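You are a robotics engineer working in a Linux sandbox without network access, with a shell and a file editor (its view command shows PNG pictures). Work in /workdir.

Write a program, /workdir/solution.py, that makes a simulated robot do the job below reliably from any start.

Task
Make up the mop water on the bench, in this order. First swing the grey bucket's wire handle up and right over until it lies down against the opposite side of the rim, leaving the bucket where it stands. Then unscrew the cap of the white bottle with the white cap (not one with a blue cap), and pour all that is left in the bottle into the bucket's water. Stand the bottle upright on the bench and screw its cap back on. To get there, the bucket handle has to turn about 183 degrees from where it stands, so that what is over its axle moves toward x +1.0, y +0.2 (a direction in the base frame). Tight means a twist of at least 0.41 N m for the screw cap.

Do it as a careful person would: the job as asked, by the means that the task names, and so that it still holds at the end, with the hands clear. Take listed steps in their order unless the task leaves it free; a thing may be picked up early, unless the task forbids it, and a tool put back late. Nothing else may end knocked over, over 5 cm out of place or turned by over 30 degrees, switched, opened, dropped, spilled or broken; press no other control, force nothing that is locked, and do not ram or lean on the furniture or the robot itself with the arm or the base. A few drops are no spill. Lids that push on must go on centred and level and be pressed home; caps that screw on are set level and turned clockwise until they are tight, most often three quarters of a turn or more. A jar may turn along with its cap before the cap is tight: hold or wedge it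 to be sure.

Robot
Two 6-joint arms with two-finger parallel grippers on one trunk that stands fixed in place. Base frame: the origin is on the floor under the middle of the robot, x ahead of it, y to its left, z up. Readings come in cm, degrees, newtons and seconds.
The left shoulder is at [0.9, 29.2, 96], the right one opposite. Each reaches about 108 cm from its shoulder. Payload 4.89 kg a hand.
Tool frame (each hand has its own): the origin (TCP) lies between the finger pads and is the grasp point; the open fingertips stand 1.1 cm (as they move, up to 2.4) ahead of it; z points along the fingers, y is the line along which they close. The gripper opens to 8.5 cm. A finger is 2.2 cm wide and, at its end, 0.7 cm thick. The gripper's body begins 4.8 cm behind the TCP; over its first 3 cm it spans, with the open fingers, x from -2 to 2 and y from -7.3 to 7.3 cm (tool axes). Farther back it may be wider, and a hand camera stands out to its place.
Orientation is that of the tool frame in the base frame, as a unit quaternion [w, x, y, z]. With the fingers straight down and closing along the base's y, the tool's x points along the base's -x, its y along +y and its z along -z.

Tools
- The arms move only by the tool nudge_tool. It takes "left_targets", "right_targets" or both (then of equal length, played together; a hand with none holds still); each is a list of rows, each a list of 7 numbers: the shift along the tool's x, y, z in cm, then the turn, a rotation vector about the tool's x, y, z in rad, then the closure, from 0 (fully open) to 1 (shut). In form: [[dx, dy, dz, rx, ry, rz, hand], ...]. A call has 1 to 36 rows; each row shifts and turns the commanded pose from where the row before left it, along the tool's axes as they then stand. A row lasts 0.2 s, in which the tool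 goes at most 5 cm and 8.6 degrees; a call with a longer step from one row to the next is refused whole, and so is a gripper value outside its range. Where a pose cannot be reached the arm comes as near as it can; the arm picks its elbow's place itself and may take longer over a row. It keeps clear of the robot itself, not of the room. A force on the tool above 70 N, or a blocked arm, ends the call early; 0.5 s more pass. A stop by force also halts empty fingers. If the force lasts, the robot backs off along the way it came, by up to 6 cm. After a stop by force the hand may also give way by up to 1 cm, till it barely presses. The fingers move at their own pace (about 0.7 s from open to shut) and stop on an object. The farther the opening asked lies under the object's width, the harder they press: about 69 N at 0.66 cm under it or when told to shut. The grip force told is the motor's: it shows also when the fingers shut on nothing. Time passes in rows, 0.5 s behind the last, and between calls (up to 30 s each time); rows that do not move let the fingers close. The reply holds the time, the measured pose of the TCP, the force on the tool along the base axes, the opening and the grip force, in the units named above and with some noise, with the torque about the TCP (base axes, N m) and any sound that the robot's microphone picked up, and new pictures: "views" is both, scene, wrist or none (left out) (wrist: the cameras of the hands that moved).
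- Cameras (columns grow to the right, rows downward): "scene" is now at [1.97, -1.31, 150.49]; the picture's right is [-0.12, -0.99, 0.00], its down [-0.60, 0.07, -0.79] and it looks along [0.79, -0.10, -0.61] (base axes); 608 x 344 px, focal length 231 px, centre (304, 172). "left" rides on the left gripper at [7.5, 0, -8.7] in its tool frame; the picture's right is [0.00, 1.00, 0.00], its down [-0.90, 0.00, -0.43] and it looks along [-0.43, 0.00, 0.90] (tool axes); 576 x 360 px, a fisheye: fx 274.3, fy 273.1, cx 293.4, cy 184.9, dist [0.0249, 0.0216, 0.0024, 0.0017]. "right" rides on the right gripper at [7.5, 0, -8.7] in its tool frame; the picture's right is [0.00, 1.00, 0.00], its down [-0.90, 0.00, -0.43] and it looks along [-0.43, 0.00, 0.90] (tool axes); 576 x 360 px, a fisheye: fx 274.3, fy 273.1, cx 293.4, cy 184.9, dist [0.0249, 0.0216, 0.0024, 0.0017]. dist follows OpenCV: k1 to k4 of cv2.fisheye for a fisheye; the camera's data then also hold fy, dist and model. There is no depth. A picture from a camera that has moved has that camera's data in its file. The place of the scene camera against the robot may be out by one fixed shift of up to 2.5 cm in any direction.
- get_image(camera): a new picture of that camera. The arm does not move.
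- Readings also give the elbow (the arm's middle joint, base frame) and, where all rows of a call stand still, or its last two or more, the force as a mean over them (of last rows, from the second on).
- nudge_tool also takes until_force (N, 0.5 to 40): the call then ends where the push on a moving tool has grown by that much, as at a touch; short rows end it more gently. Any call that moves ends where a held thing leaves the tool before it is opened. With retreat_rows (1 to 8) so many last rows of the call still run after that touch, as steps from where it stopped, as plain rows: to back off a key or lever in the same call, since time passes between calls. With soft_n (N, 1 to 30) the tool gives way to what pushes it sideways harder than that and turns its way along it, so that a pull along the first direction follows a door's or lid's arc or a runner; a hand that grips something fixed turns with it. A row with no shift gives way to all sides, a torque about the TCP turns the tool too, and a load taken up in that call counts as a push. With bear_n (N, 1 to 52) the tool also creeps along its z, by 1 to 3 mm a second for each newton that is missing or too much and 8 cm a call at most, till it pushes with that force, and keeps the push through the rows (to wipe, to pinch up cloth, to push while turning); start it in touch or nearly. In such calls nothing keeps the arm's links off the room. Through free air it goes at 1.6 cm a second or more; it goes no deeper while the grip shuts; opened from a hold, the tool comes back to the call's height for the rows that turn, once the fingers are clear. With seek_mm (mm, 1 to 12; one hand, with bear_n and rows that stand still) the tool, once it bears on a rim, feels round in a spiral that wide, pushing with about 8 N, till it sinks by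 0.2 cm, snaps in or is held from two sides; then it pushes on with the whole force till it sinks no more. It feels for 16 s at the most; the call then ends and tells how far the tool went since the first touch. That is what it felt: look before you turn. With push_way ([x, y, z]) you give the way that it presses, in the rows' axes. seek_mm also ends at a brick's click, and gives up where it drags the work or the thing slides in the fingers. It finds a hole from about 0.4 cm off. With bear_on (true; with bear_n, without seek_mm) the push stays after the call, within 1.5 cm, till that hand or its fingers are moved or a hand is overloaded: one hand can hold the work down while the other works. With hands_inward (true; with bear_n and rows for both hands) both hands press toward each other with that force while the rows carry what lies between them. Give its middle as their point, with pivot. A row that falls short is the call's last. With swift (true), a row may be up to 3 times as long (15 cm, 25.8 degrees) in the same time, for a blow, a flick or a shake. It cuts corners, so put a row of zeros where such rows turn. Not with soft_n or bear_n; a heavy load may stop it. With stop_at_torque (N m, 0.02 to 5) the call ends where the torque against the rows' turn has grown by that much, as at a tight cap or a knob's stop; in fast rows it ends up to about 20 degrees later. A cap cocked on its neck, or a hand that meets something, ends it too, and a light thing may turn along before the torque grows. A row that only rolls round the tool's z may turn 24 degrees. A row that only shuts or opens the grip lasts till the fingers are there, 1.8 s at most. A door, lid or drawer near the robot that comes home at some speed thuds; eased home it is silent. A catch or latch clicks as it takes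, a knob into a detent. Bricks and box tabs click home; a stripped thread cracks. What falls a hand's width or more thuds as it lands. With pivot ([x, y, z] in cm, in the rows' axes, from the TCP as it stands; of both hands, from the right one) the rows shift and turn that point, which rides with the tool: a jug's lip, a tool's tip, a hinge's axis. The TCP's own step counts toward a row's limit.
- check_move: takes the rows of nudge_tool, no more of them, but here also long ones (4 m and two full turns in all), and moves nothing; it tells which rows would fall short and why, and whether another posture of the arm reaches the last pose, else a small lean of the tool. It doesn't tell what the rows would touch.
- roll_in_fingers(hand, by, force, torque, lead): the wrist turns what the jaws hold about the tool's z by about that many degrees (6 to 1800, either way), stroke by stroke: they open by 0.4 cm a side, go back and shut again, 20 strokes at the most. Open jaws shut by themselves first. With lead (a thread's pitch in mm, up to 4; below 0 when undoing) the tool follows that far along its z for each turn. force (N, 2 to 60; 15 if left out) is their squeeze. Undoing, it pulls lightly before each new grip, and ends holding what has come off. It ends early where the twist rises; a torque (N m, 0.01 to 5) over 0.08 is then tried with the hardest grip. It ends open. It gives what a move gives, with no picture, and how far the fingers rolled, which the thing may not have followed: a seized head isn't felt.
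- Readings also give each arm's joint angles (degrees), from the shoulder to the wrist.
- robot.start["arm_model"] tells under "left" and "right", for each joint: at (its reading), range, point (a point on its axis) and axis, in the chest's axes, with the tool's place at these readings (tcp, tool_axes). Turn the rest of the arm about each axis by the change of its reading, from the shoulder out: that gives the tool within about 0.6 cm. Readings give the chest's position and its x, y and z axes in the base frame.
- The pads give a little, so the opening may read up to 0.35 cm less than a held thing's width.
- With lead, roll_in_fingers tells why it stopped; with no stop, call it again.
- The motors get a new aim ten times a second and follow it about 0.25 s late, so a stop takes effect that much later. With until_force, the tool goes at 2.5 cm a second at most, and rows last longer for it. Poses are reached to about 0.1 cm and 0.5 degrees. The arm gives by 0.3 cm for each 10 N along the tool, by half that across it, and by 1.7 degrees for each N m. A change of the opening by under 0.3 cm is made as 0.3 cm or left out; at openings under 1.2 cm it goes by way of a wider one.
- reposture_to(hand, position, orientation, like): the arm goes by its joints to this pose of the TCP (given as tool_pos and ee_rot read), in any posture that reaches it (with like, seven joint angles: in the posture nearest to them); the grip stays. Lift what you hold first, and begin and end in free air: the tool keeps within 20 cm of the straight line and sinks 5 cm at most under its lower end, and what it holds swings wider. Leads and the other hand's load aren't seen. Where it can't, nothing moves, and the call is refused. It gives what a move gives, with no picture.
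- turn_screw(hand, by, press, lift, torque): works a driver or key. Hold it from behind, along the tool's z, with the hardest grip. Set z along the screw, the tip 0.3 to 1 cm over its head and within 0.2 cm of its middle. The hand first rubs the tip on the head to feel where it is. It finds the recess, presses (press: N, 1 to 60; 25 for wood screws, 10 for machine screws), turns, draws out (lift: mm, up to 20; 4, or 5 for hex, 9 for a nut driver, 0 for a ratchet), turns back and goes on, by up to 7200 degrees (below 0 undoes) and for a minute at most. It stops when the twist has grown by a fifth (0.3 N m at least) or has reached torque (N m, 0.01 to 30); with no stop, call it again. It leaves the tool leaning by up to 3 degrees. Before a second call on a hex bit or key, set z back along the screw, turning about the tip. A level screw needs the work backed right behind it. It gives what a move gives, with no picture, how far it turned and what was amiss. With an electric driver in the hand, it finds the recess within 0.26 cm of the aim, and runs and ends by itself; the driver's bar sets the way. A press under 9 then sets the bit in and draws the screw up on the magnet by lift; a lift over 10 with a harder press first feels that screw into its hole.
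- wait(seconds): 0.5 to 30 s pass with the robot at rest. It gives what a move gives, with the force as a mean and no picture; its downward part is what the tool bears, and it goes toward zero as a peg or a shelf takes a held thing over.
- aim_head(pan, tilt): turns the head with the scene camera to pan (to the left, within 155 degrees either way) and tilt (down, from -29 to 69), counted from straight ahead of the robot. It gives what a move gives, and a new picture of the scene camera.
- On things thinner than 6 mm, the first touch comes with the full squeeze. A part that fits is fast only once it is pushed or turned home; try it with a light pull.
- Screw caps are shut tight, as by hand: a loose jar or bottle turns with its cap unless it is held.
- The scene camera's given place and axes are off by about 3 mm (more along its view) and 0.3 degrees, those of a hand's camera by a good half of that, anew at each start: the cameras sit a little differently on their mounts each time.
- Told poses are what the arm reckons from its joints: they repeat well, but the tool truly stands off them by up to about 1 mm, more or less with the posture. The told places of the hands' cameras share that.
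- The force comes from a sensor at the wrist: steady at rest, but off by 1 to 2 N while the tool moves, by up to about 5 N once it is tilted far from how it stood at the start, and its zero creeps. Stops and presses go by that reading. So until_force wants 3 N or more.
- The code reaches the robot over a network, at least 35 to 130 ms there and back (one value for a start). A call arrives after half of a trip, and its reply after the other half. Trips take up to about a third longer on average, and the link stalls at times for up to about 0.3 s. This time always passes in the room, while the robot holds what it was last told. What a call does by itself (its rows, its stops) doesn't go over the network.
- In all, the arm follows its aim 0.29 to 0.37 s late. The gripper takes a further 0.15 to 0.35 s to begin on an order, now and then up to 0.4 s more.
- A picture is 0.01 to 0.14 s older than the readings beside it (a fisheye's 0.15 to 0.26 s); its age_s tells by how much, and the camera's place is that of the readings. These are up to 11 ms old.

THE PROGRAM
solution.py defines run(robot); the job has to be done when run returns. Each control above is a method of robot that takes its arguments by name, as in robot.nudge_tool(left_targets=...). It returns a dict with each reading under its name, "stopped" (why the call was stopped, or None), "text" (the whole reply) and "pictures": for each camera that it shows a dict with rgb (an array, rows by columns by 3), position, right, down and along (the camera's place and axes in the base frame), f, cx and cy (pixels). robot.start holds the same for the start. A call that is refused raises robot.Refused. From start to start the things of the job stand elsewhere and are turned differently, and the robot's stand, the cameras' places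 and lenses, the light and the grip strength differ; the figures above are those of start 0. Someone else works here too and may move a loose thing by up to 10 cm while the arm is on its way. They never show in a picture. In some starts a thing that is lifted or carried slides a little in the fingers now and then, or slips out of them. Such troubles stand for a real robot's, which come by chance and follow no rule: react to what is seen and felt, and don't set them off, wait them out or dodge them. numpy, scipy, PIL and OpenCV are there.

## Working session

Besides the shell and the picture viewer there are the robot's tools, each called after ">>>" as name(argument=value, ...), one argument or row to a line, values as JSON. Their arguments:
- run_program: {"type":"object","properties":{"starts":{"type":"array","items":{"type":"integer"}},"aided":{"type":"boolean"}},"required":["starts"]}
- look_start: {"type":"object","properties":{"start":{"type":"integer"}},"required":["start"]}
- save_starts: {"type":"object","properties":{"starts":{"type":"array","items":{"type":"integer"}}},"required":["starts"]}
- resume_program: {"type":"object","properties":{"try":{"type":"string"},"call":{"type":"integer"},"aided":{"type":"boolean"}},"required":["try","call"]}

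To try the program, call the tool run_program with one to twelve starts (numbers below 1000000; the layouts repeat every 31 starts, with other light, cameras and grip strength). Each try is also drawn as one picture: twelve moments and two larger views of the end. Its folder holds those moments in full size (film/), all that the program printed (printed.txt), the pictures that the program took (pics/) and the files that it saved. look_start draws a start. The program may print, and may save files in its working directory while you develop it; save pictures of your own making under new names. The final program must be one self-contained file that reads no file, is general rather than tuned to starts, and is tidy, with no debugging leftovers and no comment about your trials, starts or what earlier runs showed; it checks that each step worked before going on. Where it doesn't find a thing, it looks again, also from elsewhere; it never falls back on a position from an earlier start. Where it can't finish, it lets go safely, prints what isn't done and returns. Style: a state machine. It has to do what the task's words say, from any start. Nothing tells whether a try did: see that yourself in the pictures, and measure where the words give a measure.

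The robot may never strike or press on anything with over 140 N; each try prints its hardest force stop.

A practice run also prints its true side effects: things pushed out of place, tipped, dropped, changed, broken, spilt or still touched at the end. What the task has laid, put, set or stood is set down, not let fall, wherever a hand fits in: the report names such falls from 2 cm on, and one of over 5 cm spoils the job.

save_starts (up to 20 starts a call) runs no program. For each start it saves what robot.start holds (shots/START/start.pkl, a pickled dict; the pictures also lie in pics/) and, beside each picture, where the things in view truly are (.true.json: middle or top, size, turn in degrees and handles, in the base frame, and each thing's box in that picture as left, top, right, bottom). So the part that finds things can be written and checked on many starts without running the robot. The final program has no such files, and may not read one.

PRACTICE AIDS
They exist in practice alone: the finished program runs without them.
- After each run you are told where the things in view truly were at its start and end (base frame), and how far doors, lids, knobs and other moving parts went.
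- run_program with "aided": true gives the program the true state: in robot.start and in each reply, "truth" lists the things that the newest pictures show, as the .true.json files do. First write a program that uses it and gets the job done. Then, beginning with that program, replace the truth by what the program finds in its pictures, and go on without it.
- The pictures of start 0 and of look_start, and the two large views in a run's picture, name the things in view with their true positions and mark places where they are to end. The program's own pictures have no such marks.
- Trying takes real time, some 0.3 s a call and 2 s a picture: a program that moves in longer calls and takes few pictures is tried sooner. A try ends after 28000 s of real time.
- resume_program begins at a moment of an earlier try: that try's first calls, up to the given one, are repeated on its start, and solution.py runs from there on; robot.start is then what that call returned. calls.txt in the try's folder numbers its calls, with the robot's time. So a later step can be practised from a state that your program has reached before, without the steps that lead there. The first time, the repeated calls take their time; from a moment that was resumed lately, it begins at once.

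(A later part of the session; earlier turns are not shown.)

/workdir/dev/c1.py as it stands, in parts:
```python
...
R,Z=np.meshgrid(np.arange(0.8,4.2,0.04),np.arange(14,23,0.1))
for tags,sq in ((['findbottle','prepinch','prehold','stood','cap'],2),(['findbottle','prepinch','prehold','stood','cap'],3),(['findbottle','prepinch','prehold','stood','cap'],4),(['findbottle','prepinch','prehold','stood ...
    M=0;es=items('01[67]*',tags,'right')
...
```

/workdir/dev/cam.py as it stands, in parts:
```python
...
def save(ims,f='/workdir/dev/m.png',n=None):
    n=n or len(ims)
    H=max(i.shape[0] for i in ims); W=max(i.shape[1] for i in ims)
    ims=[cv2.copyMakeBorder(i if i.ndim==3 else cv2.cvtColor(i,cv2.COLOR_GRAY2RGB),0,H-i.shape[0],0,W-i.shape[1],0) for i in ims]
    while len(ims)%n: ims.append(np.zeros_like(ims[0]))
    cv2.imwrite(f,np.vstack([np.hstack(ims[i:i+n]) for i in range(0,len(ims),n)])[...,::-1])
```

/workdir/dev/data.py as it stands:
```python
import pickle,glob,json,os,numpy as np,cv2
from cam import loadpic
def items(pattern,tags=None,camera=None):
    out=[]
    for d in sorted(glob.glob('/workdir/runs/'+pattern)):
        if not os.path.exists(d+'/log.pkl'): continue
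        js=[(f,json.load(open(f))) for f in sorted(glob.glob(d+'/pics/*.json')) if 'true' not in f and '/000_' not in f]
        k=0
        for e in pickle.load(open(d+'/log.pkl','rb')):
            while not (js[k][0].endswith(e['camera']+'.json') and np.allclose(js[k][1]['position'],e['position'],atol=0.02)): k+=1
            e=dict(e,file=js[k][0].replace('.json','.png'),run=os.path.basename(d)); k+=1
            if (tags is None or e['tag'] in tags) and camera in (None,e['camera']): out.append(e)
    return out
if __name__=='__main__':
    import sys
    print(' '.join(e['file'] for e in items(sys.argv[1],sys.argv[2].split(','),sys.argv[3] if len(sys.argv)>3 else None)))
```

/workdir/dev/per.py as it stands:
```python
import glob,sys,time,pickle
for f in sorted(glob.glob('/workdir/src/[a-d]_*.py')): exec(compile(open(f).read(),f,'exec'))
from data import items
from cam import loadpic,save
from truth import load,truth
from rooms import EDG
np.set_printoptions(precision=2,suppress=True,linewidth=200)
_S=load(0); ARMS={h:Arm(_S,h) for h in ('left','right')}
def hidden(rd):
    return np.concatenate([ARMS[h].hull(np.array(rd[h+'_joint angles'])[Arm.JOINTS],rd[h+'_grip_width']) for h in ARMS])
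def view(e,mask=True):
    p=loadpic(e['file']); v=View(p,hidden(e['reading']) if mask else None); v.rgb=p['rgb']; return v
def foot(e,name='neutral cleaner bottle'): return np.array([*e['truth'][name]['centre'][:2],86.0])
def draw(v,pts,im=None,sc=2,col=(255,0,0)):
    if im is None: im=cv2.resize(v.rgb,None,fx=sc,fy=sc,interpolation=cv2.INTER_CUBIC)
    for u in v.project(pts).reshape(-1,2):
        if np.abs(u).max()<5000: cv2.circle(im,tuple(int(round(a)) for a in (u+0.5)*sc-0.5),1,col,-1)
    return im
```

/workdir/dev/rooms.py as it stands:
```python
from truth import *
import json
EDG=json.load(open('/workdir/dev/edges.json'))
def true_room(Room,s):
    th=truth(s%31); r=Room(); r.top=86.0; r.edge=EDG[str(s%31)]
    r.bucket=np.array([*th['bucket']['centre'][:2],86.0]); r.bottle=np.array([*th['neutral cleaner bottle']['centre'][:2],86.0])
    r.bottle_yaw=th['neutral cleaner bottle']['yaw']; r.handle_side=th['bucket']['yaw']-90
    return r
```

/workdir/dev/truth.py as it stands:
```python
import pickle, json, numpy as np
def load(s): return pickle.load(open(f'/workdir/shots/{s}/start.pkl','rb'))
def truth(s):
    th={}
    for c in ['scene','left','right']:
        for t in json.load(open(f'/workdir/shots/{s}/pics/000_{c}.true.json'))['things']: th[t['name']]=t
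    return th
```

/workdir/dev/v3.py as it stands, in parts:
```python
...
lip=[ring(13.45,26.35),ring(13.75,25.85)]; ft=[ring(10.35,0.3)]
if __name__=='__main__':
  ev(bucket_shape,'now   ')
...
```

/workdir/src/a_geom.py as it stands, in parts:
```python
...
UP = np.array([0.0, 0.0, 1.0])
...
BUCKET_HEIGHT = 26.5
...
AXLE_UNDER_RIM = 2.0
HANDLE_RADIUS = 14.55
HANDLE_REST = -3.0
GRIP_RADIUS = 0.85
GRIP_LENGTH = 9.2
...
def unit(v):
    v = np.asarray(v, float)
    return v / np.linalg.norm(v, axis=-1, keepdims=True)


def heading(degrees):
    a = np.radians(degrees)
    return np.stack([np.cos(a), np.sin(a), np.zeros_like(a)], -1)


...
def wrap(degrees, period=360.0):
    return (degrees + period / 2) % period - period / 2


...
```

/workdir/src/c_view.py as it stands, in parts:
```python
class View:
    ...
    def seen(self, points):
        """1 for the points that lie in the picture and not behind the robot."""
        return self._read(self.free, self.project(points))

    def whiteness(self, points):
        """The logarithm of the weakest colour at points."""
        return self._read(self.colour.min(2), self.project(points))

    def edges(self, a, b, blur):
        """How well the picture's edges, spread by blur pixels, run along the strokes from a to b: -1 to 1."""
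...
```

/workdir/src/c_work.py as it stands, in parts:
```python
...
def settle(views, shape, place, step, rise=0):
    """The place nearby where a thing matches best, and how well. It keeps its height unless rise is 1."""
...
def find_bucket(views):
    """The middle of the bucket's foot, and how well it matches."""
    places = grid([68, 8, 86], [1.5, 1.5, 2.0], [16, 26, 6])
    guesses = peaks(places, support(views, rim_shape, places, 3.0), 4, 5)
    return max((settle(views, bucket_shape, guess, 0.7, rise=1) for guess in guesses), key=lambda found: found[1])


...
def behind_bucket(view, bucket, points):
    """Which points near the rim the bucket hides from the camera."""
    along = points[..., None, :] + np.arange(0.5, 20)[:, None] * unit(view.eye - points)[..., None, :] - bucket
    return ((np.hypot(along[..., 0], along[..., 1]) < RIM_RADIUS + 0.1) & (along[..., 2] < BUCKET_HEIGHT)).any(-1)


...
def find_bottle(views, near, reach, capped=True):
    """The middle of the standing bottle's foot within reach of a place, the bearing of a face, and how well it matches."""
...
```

View /workdir/dev/m.png

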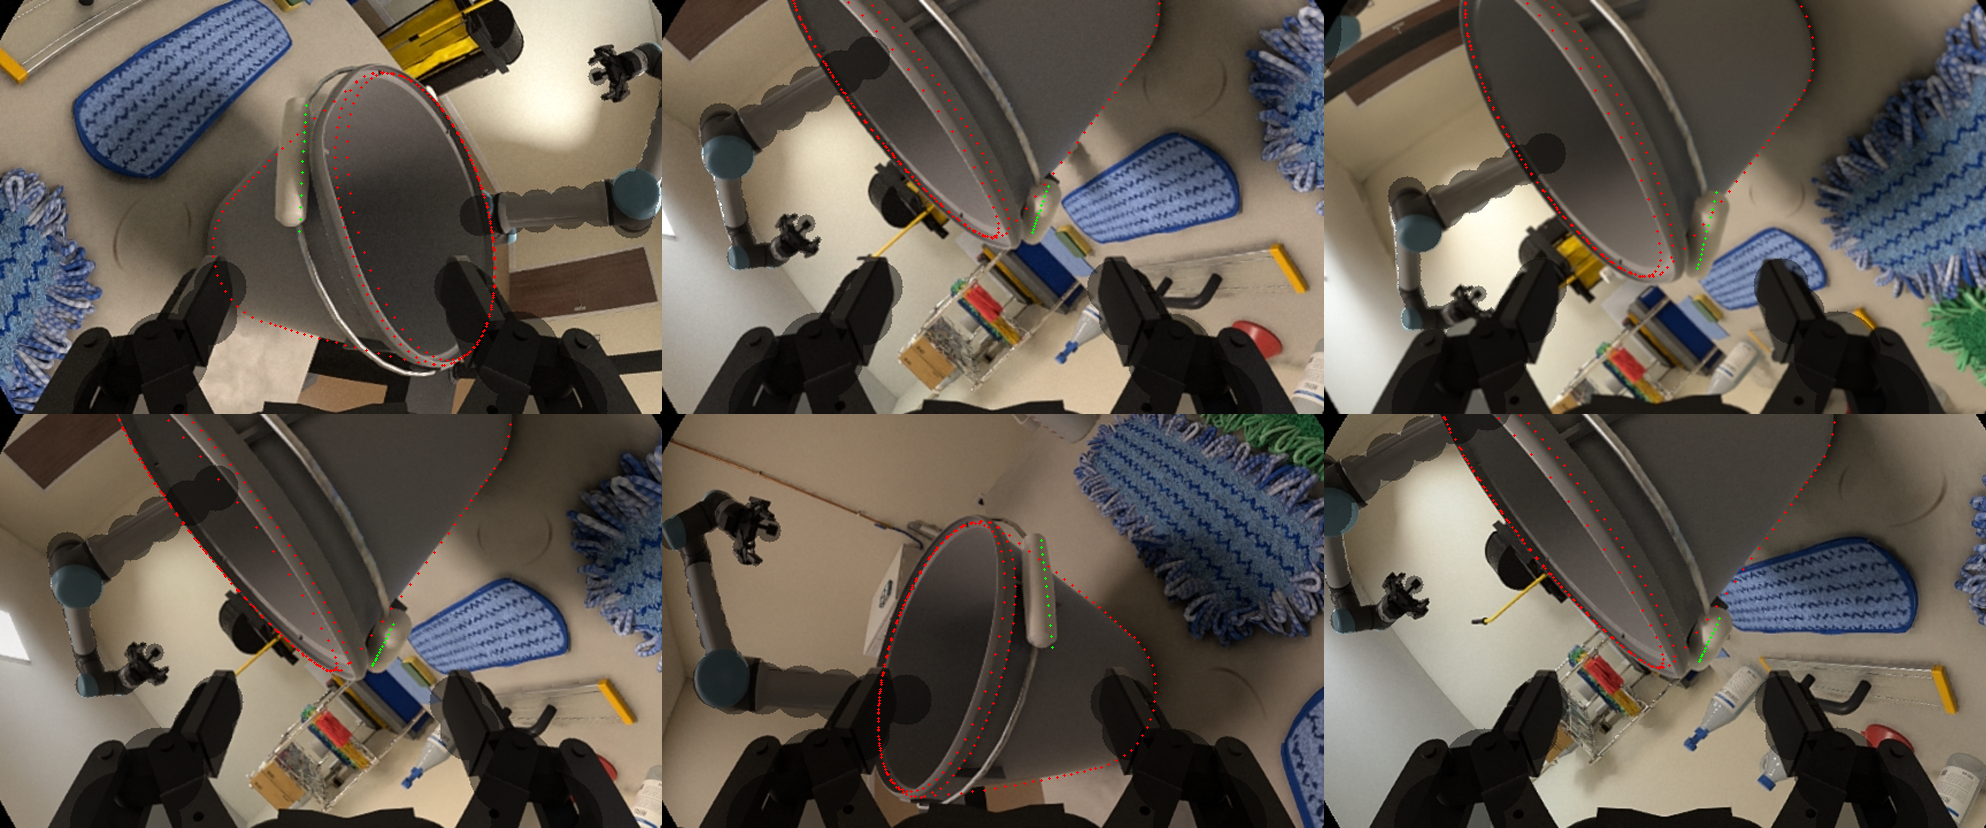

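```bash
cd /workdir/dev; cat > v6.py <<'E'
from v3 import *
def ridge(view,bucket,line,radius,slack):
    """line: (sides, n, 3)"""
    core=(line[:,1:]+line[:,:-1])/2; run=unit(np.diff(line,axis=1)); across=unit(np.cross(run,view.eye-core))
    shown=view.seen(core)*~behind_bucket(view,bucket,core)
    out=[]
    for shift in np.arange(-slack,slack+0.01,0.15):
        mid=core+shift*across; white=view.whiteness(mid)
        fl=[np.clip(white-view.whiteness(mid+s*(radius+0.45)*across),-0.3,0.3) for s in (-1,1)]
        ln=[view.edges(mid+s*radius*across-0.2*run,mid+s*radius*across+0.2*run,1.0) for s in (-1,1)]
        out.append((shown*((np.minimum(*fl)+np.mean(fl,0))/0.6+np.minimum(*ln))).mean(1))
    return np.max(out,0)
def parts(view,bucket,sides):
    out=heading(sides)[:,None]; axis=np.cross(UP,out); way=out+np.radians(HANDLE_REST)*UP
    axle=bucket+(BUCKET_HEIGHT-AXLE_UNDER_RIM)*UP
    grip=axle+HANDLE_RADIUS*way+np.linspace(-0.47,0.47,13)[:,None]*GRIP_LENGTH*axis
    a=np.radians(np.linspace(24,75,15))[:,None]
    return np.array([ridge(view,bucket,grip,GRIP_RADIUS,0.6)]+[ridge(view,bucket,axle+WR*(np.cos(a)*way+s*np.sin(a)*axis),0.25,0.6) for s in (-1,1)])
WR=14.55
if __name__=='__main__':
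  for r,tb,sv,pre,post in D:
    e=items(r,['survey'])[1]; ts=e['truth']['bucket']['yaw']-90
    b0,s0=find_bucket(sv); b1,s1=settle(sv+[pre,pre],bucket_shape,b0,0.4,1)
    S=np.array([ts,ts+180]); f=lambda v,b=b1: parts(v,b,S)
    chk=[view(x) for x in items(r,['check'])]
    o=f"{r:12s} {wrap(ts):4.0f} sv {np.max([f(v,b0) for v in sv],0).T.ravel()} pre {f(pre).T.ravel()} post {f(post).T.ravel()} chk {np.max([f(v) for v in chk],0).T.ravel()}"
    print(o.replace('0.','.'),flush=True)
E
python3 v6.py; grep -h "H[0-9]" ../runs/017*/printed.txt | grep -o " H[-0-9.]*" | sort | uniq -c | sort -k1nr | head
```

```text
014_start2   -110 sv [1.8  .89 .62 .1  .   .15] pre [1.67 .47 .03 .   .   .  ] post [.   .   .   1.43 .17 .89] chk [ .   -.    .    .79  .23  1.57]
014_start8    -98 sv [1.73 1.48 .22 .   .21 .12] pre [1.38 .99 .04 .   .   .  ] post [ .    .    .    .56 -.02  1.04] chk [.   .19 .   1.58 .55 1.61]
015_start0   -169 sv [1.66 1.48 1.48 .   .   .04] pre [1.51 .82 .01 .   .   .  ] post [ .    .    .    .19 -.04  1.04] chk [ .16 -.05  .    .3   .    .14]
015_start1    -90 sv [1.8  1.59 .1  .15 .   .07] pre [1.42 .93 .24 .   .   .07] post [.   .07 .   1.39 .12 1.17] chk [.   .07 .   1.51 .35 1.69]
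015_start15   -13 sv [.13 .33 .   .12 .14 .19] pre [.87 1.57 .42 .   .   .04] post [ .   -.    .    1.66 -.14  .75] chk [ .1  -.15  .    1.56  .    1.15]
015_start16  -156 sv [1.79 1.63 1.05 .   .15 .1 ] pre [1.71 .38 .14 .   .   .  ] post [.   .   .   .83 .36 1.36] chk [ .47 -.05  .    .09  .    .41]
015_start25  -172 sv [1.62 1.21 1.6  .   .15 .26] pre [ 1.68  .77 -.12  .    .    .  ] post [.   .06 .   .5  .23 1.4 ] chk [ .07 -.    .03  .14  .    .18]
016_start0   -169 sv [1.67 1.51 1.48 .   .01 .03] pre [1.48 .83 .05 .   .   .  ] post [ .    .    .    .23 -.05  1.1 ] chk [ .15 -.05  .    .19  .14  .02]
016_start15   -13 sv [.13 .33 .   .12 .14 .19] pre [.87 1.52 .4  .   .   .04] post [ .    .    .    1.65 -.17  .9 ] chk [.   .   .   1.63 1.59 1.18]
016_start8    -98 sv [1.76 1.48 .27 .   .22 .13] pre [1.33 1.01 .02 .   .   .  ] post [ .    .    .    .59 -.03  1.02] chk [.   .15 .   1.64 .39 1.57]
017_start11   -93 sv [1.81 1.5  .12 .29 .   .1 ] pre [1.5  .95 .29 .   .   .07] post [.   .   .   1.37 .16 .81] chk [.   .13 .   1.3  .   1.71]
017_start13  -165 sv [1.63 .14 1.69 .   .   .03] pre [ 1.55  1.06 -.    .    .    .  ] post [ .    .    .    .14 -.13  1.02] chk [ .18 -.02  .07  .01  .12  .28]
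017_start20   -90 sv [1.78 1.51 .08 .   .08 .14] pre [.9  .85 .01 .   .   .  ] post [.   .   .   1.33 .01 .76] chk [.   .01 .   1.71 .14 1.56]
017_start22   -78 sv [1.74 1.58 .18 .08 .23 .08] pre [1.21 1.08 .01 .   .   .  ] post [ .    .    .    1.22 -.02  .9 ] chk [.   .07 .   1.81 .23 1.21]
017_start25  -172 sv [1.62 1.26 1.61 .   .11 .18] pre [1.5  .99 .06 .   .   .  ] post [ .    .    .    .06 -.02  1.07] chk [.1  .04 .03 .16 .01 .2 ]
017_start27   -89 sv [1.76 1.65 .27 .   .05 .13] pre [1.08 .82 .06 .   .   .  ] post [.   .   .   .71 .03 .93] chk [ .   -.    .    1.74  .03  1.63]
017_start29   -81 sv [1.78 1.64 .21 .21 .   .18] pre [1.46 .97 .22 .   .   .04] post [.   .   .   1.39 .07 .86] chk [.   .06 .   1.7  .2  1.63]
017_start3    -84 sv [1.78 1.69 .21 .   .16 .08] pre [ 1.3   .96 -.03  .    .    .  ] post [.   .   .   1.22 .02 .83] chk [.   .05 .04 1.78 .   1.44]
017_start36   -90 sv [1.79 1.55 .02 .   .   .03] pre [1.54 .89 .14 .   .   .  ] post [ .    .    .    1.4  -.03  .93] chk [.   .16 .   1.52 .33 1.71]
017_start46   -13 sv [.12 .51 .   .25 .17 .22] pre [.87 1.49 .08 .   .   .02] post [ .    .    .    1.67 -.16  .8 ] chk [.   .   .   1.55 1.63 1.17]
017_start47  -156 sv [1.79 1.57 1.22 .   .08 .11] pre [1.46 .93 .03 .   .   .  ] post [ .    .    .    .24 -.01  .98] chk [.44 .01 .   .27 .03 .44]
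017_start9   -101 sv [1.77 1.25 .11 .15 .   .11] pre [1.65 .56 .23 .   .   .  ] post [.   .   .   1.47 .29 .8 ] chk [ .   -.07  .    .98  .15  1.68]
     60  H93.0
```

```bash
cd /workdir/dev; cat > v7.py <<'E'
from v6 import *
ims=[]
for r,tb,sv,pre,post in D:
    es=items(r,['overhead'])
    if not es: continue
    ts=es[0]['truth']['bucket']['yaw']-90; ov=view(es[0])
    b0,s0=find_bucket(sv); b1,s1=settle(sv+[ov],bucket_shape,b0,0.4,1); b2,s2=settle(sv+[ov,pre,pre],bucket_shape,b1,0.4,1)
    sides=np.arange(0,360,1.5); g=np.max([parts(v,b1,sides) for v in sv+[ov]],0); tot=g.sum(0); k=tot.argmax()
    print(r,b0-tb,b1-tb,b2-tb,'side',round(wrap(sides[k]-ts),1),g[:,k],'other',round(tot[np.abs(wrap(sides-ts))>25].max(),2),parts(ov,b1,np.array([ts,ts+180])).T.ravel(),flush=True)
    if r in('016_start15','017_start46','017_start25'): ims+= [ov.rgb,sv[0].rgb,sv[1].rgb]
save(ims,n=3)
E
python3 v7.py
```

```text
017_start11 [ 0.26 -0.1  -0.58] [ 0.17 -0.17 -0.42] [0.01 0.01 0.14] side -72.0 [1.52 0.69 1.29] other 3.5 [0.38 0.7  0.   0.41 0.   0.5 ]
017_start13 [ 0.1  -0.52  0.  ] [ 0.16 -0.52 -0.01] [-0.06 -0.39 -0.19] side 1.5 [1.73 1.2  1.69] other 3.29 [1.73 1.17 0.29 0.05 0.   0.02]
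017_start20 [ 0.15  0.04 -0.49] [ 0.05 -0.03 -0.54] [-0.25 -0.19  0.08] side 1.5 [1.77 1.57 0.12] other 3.05 [0.14 0.45 0.   0.56 0.   0.38]
017_start22 [ 0.18 -0.12 -0.16] [-0.15 -0.12  0.06] [-0.15 -0.12  0.06] side 0.0 [1.73 1.46 0.23] other 3.16 [0.15 0.42 0.   0.48 0.24 0.89]
017_start25 [ 0.04 -0.1  -0.14] [ 0.04 -0.17 -0.07] [ 0.04 -0.17  0.02] side -0.5 [1.67 1.28 1.63] other 3.12 [1.65 1.03 0.52 0.04 0.   0.2 ]
017_start27 [ 0.42 -0.04 -0.56] [ 0.34  0.03 -0.48] [ 0.16 -0.29 -0.01] side -1.0 [1.73 1.64 0.33] other 2.96 [-0.02  0.57  0.    0.06  0.    0.37]
017_start29 [ 0.1  -0.08 -0.28] [-0.04 -0.08 -0.37] [ 0.03 -0.31 -0.05] side 0.0 [1.78 1.64 0.25] other 3.1 [0.15 0.49 0.   0.15 0.14 0.56]
017_start3 [ 0.13  0.1  -0.51] [-0.04  0.   -0.47] [-0.13 -0.16  0.09] side -70.5 [1.39 1.21 1.17] other 3.78 [0.11 0.65 0.   0.5  0.09 0.85]
017_start36 [ 0.24 -0.18 -0.82] [ 0.06 -0.18 -0.71] [-0.03 -0.17  0.01] side 1.5 [1.79 1.59 0.11] other 3.29 [0.21 0.53 0.   0.47 0.   0.47]
017_start46 [ 0.24 -0.08 -0.65] [-0.32 -0.02 -0.41] [-0.07  0.02 -0.63] side 164.5 [1.02 0.25 1.35] other 2.63 [0.03 0.   0.   0.61 0.31 0.92]
017_start47 [ 0.   -0.12 -0.02] [ 0.18 -0.19 -0.2 ] [ 0.18 -0.12 -0.2 ] side -1.5 [1.78 1.57 1.28] other 3.38 [1.45 1.09 0.25 0.   0.   0.13]
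017_start9 [ 0.12 -0.25 -0.51] [-0.06 -0.28 -0.47] [-0.15 -0.44  0.02] side 2.0 [1.79 1.34 0.1 ] other 3.17 [0.51 0.74 0.   0.42 0.   0.34]
```

View /workdir/dev/m.png

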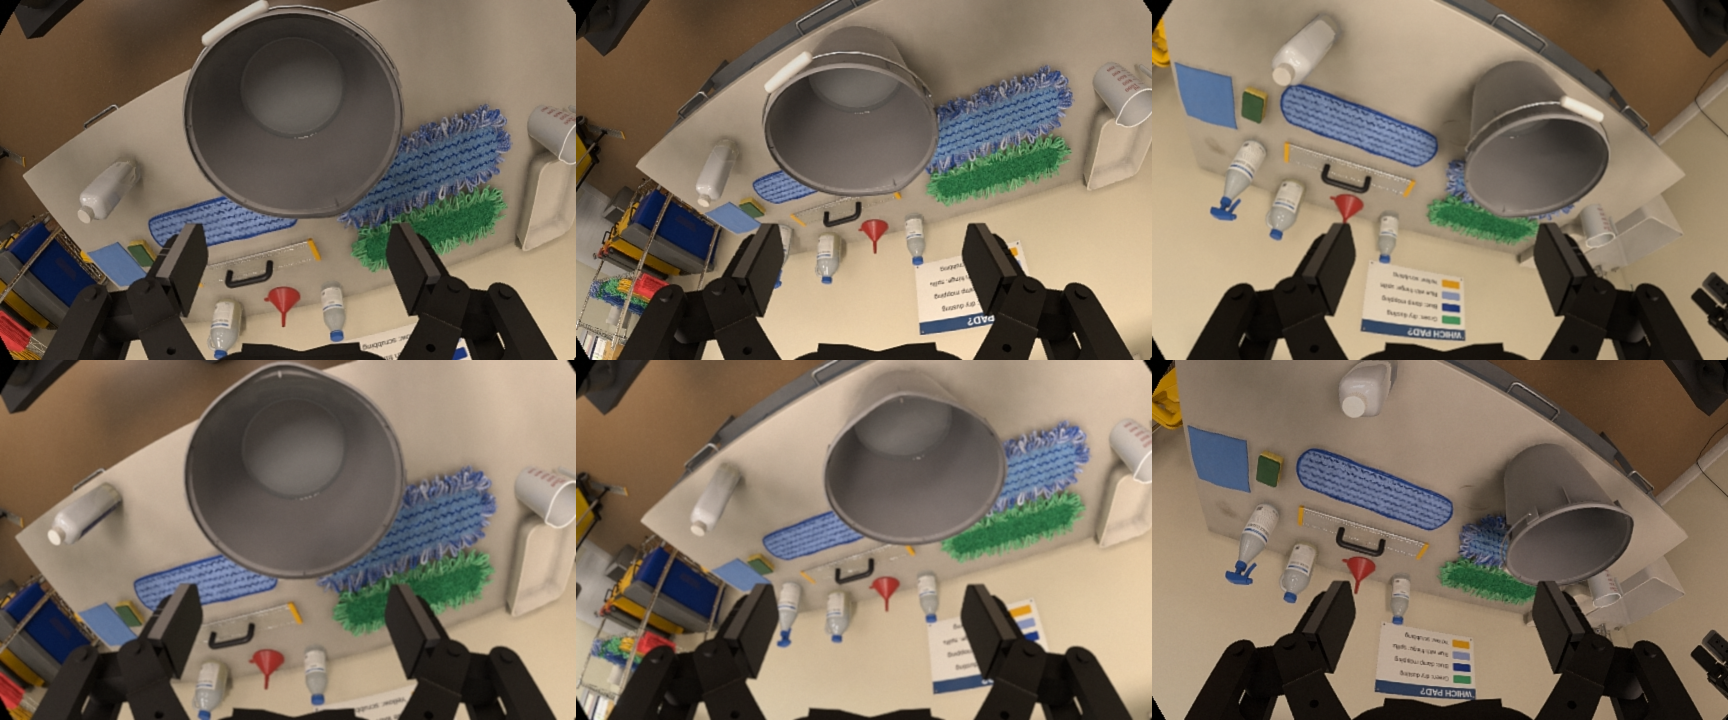

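```bash
cd /workdir/dev; cat > v8.py <<'E'
from per import *
runs=sorted({e['run'] for e in items('01[67]*')})
rng=np.random.default_rng(0)
for r in runs:
    o=r[4:]+' '
    for tag,cams,reach,capped in (('findbottle','right',12,True),('prepinch','right',12,True),('stood','right',12,True),('prehold','right',12,True),('cap','right',2,True),('capoff','right',3,False),('mouth','right',3,False)):
        es=items(r,[tag],cams)
        if not es: continue
        es=es[:2] if tag=='cap' else es[:1]
        e=es[-1]; t=time.time(); tb=foot(e)
        p,yaw,s=find_bottle([view(x) for x in es],tb+[*rng.uniform(-1,1,2),0],reach,capped)
        o+=f"|{tag[:5]} {(p-tb)[:2]} {wrap(yaw-e['truth']['neutral cleaner bottle']['yaw'],90):3.0f} {s:.2f} "
    print(o.replace('0.','.'),flush=True)
E
time python3 v8.py; grep -h "roll_" ../runs/017_start11/printed.txt | cut -c1-900
```

```text
start0 |findb [-.26 -.05]  -4 .69 |prepi [-.2  -.18]  -4 .67 |stood [-.23 -.1 ]   0 .68 |preho [ .11 -.27]   4 .68 |cap [-.08  .14]   0 .24 |capof [-.13 -.17]   0 .44 |mouth [-.15 -.11]   0 .44 
start15 |findb [.08 .12]  -0 .65 |prepi [-.03  .01]  -0 .62 |stood [-.01 -.02]   0 .59 |preho [-.03 -.12]   0 .70 |cap [ .11 -.17]   2 .36 |capof [ .02 -.07]   0 .46 |mouth [-.   -.06]   2 .49 
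start22 
start8 |findb [.13 .05]  -4 .71 |prepi [.07 .11]  -8 .64 |stood [.12 .09]  -5 .66 |preho [.05 .11]   6 .66 |cap [.14 .03]  -0 .31 |capof [.29 .09]  -0 .40 |mouth [.28 .08]  -2 .41 
start11 |findb [-.1   .04]   2 .74 |preho [-.   -.19]  -2 .76 |cap [-.03 -.  ]   2 .43 |capof [-.16 -.1 ]   4 .41 |mouth [-.12 -.14]   2 .34 
start13 |findb [-.12  .03]  -4 .72 |preho [ .06 -.11]  -2 .73 |cap [-.04  .06]   1 .50 |capof [-.07 -.02]   1 .38 |mouth [.01 .02]   2 .40 
start20 |findb [-.12  .11]   0 .75 |prepi [-.13  .07]   2 .67 |stood [-.19  .09]   0 .75 |preho [-.07 -.1 ]   0 .73 |cap [-.05 -.01]   0 .37 |capof [-.25  .09]  -4 .33 |mouth [-.02  .16]   1 .31 
start22 |findb [ .03 -.13]   2 .73 |prepi [ .03 -.12]  -2 .67 |stood [ .06 -.05]   0 .68 |preho [.06 .02]   0 .72 |cap [ .03 -.12]   0 .35 |capof [ .14 -.1 ]   0 .38 |mouth [ .22 -.11]  -1 .39 
start25 |findb [ .06 -.15]  -6 .75 
start27 |findb [.07 .11]   0 .73 |prepi [ .06 -.05]   3 .64 |stood [ .13 -.02]   0 .70 |preho [ .09 -.05]   0 .75 |cap [ .05 -.07]   0 .39 |capof [.15 .04]   0 .40 |mouth [ .12 -.11]   2 .41 
start29 |findb [-.08  .15]   2 .68 |prepi [-.02  .07]   2 .46 |stood [-.04  .06]   2 .55 |preho [ .02 -.  ]   2 .70 |cap [.04 .05]  -1 .39 |capof [.07 .12]  -1 .43 |mouth [.09 .1 ]   0 .44 
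start3 |findb [-.02  .32]  -5 .76 |preho [-.21  .12]  -0 .69 |cap [.04 .1 ]  -0 .31 |capof [.03 .21]  -0 .39 |mouth [-.11  .23]   3 .41 
start36 |findb [-.08  .06]   4 .71 |prepi [.   .02]  -1 .63 |stood [.09 .04]   0 .71 |preho [.13 .16]   0 .71 |cap [.   .18]   0 .35 |capof [.06 .06]   0 .41 |mouth [ .1  -.11]  -0 .41 
start46 |findb [-.14 -.13]  -0 .68 |prepi [-.2  -.12]  -0 .66 
start47 |findb [-.05 -.16]  -4 .72 |prepi [-.05 -.17]  -3 .62 |stood [ .02 -.14]   0 .66 |preho [.24 .02]   9 .70 |cap [-.15  .04]   0 .30 |capof [-.04 -.25]   0 .41 |mouth [ .07 -.1 ]  -0 .38 
start9 |findb [-.02 -.04]   2 .70 |prepi [-.11 -.17]   1 .69 |stood [-.05 -.13]   0 .66 |preho [ .17 -.05]   0 .71 |cap [-.05 -.03]   1 .31 |capof [ .   -.16]  -2 .43 |mouth [ .06 -.07]  -0 .44 
   #39 roll_ {'hand': 'right', 'by': -900, 'force': 50, 'lead': -3} t=108.4 Rx0 p=[74.36,-28.03,108.87] F=[0.5,-0.1,-0.1] T=[0.0,0.07,-0.01] w=3.4 g=58.8 q=[0,27,0,64,91,90,-153] STOP: it has come off its thread and is still held || fingers rolled: -331.0 | strokes: 4 | stopped: it has come off its thread and is still held
   #77 roll_ {'hand': 'right', 'by': 720, 'force': 30, 'lead': 3, 'torque': 0.8} t=256.1 Rx0 p=[73.43,-27.64,107.48] F=[-0.1,0.0,-0.2] T=[0.0,-0.01,0.01] w=4.92 g=0.1 q=[1,26,0,68,94,90,-90] STOP: the twist at the wrist rose to the torque asked for || fingers rolled: 234.0 | strokes: 7 | stopped: the twist at the wrist rose to the torque asked for
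real	0m27.335s
user	0m26.740s
sys	0m0.727s
```

```bash
cd /workdir/dev; cat > v9.py <<'E'
from per import *
ims=[]
for r in ('017_start11','017_start27'):
    for tag,cam in (('prehold','right'),('cap','right'),('mouth','right'),('prepour','left'),('mouth','left'),('prehold','left')):
        ims.append(view(items(r,[tag],cam)[0]).rgb)
save(ims,f='/workdir/dev/m2.png',n=3)
E
python3 v9.py
```

```text
(no output)
```

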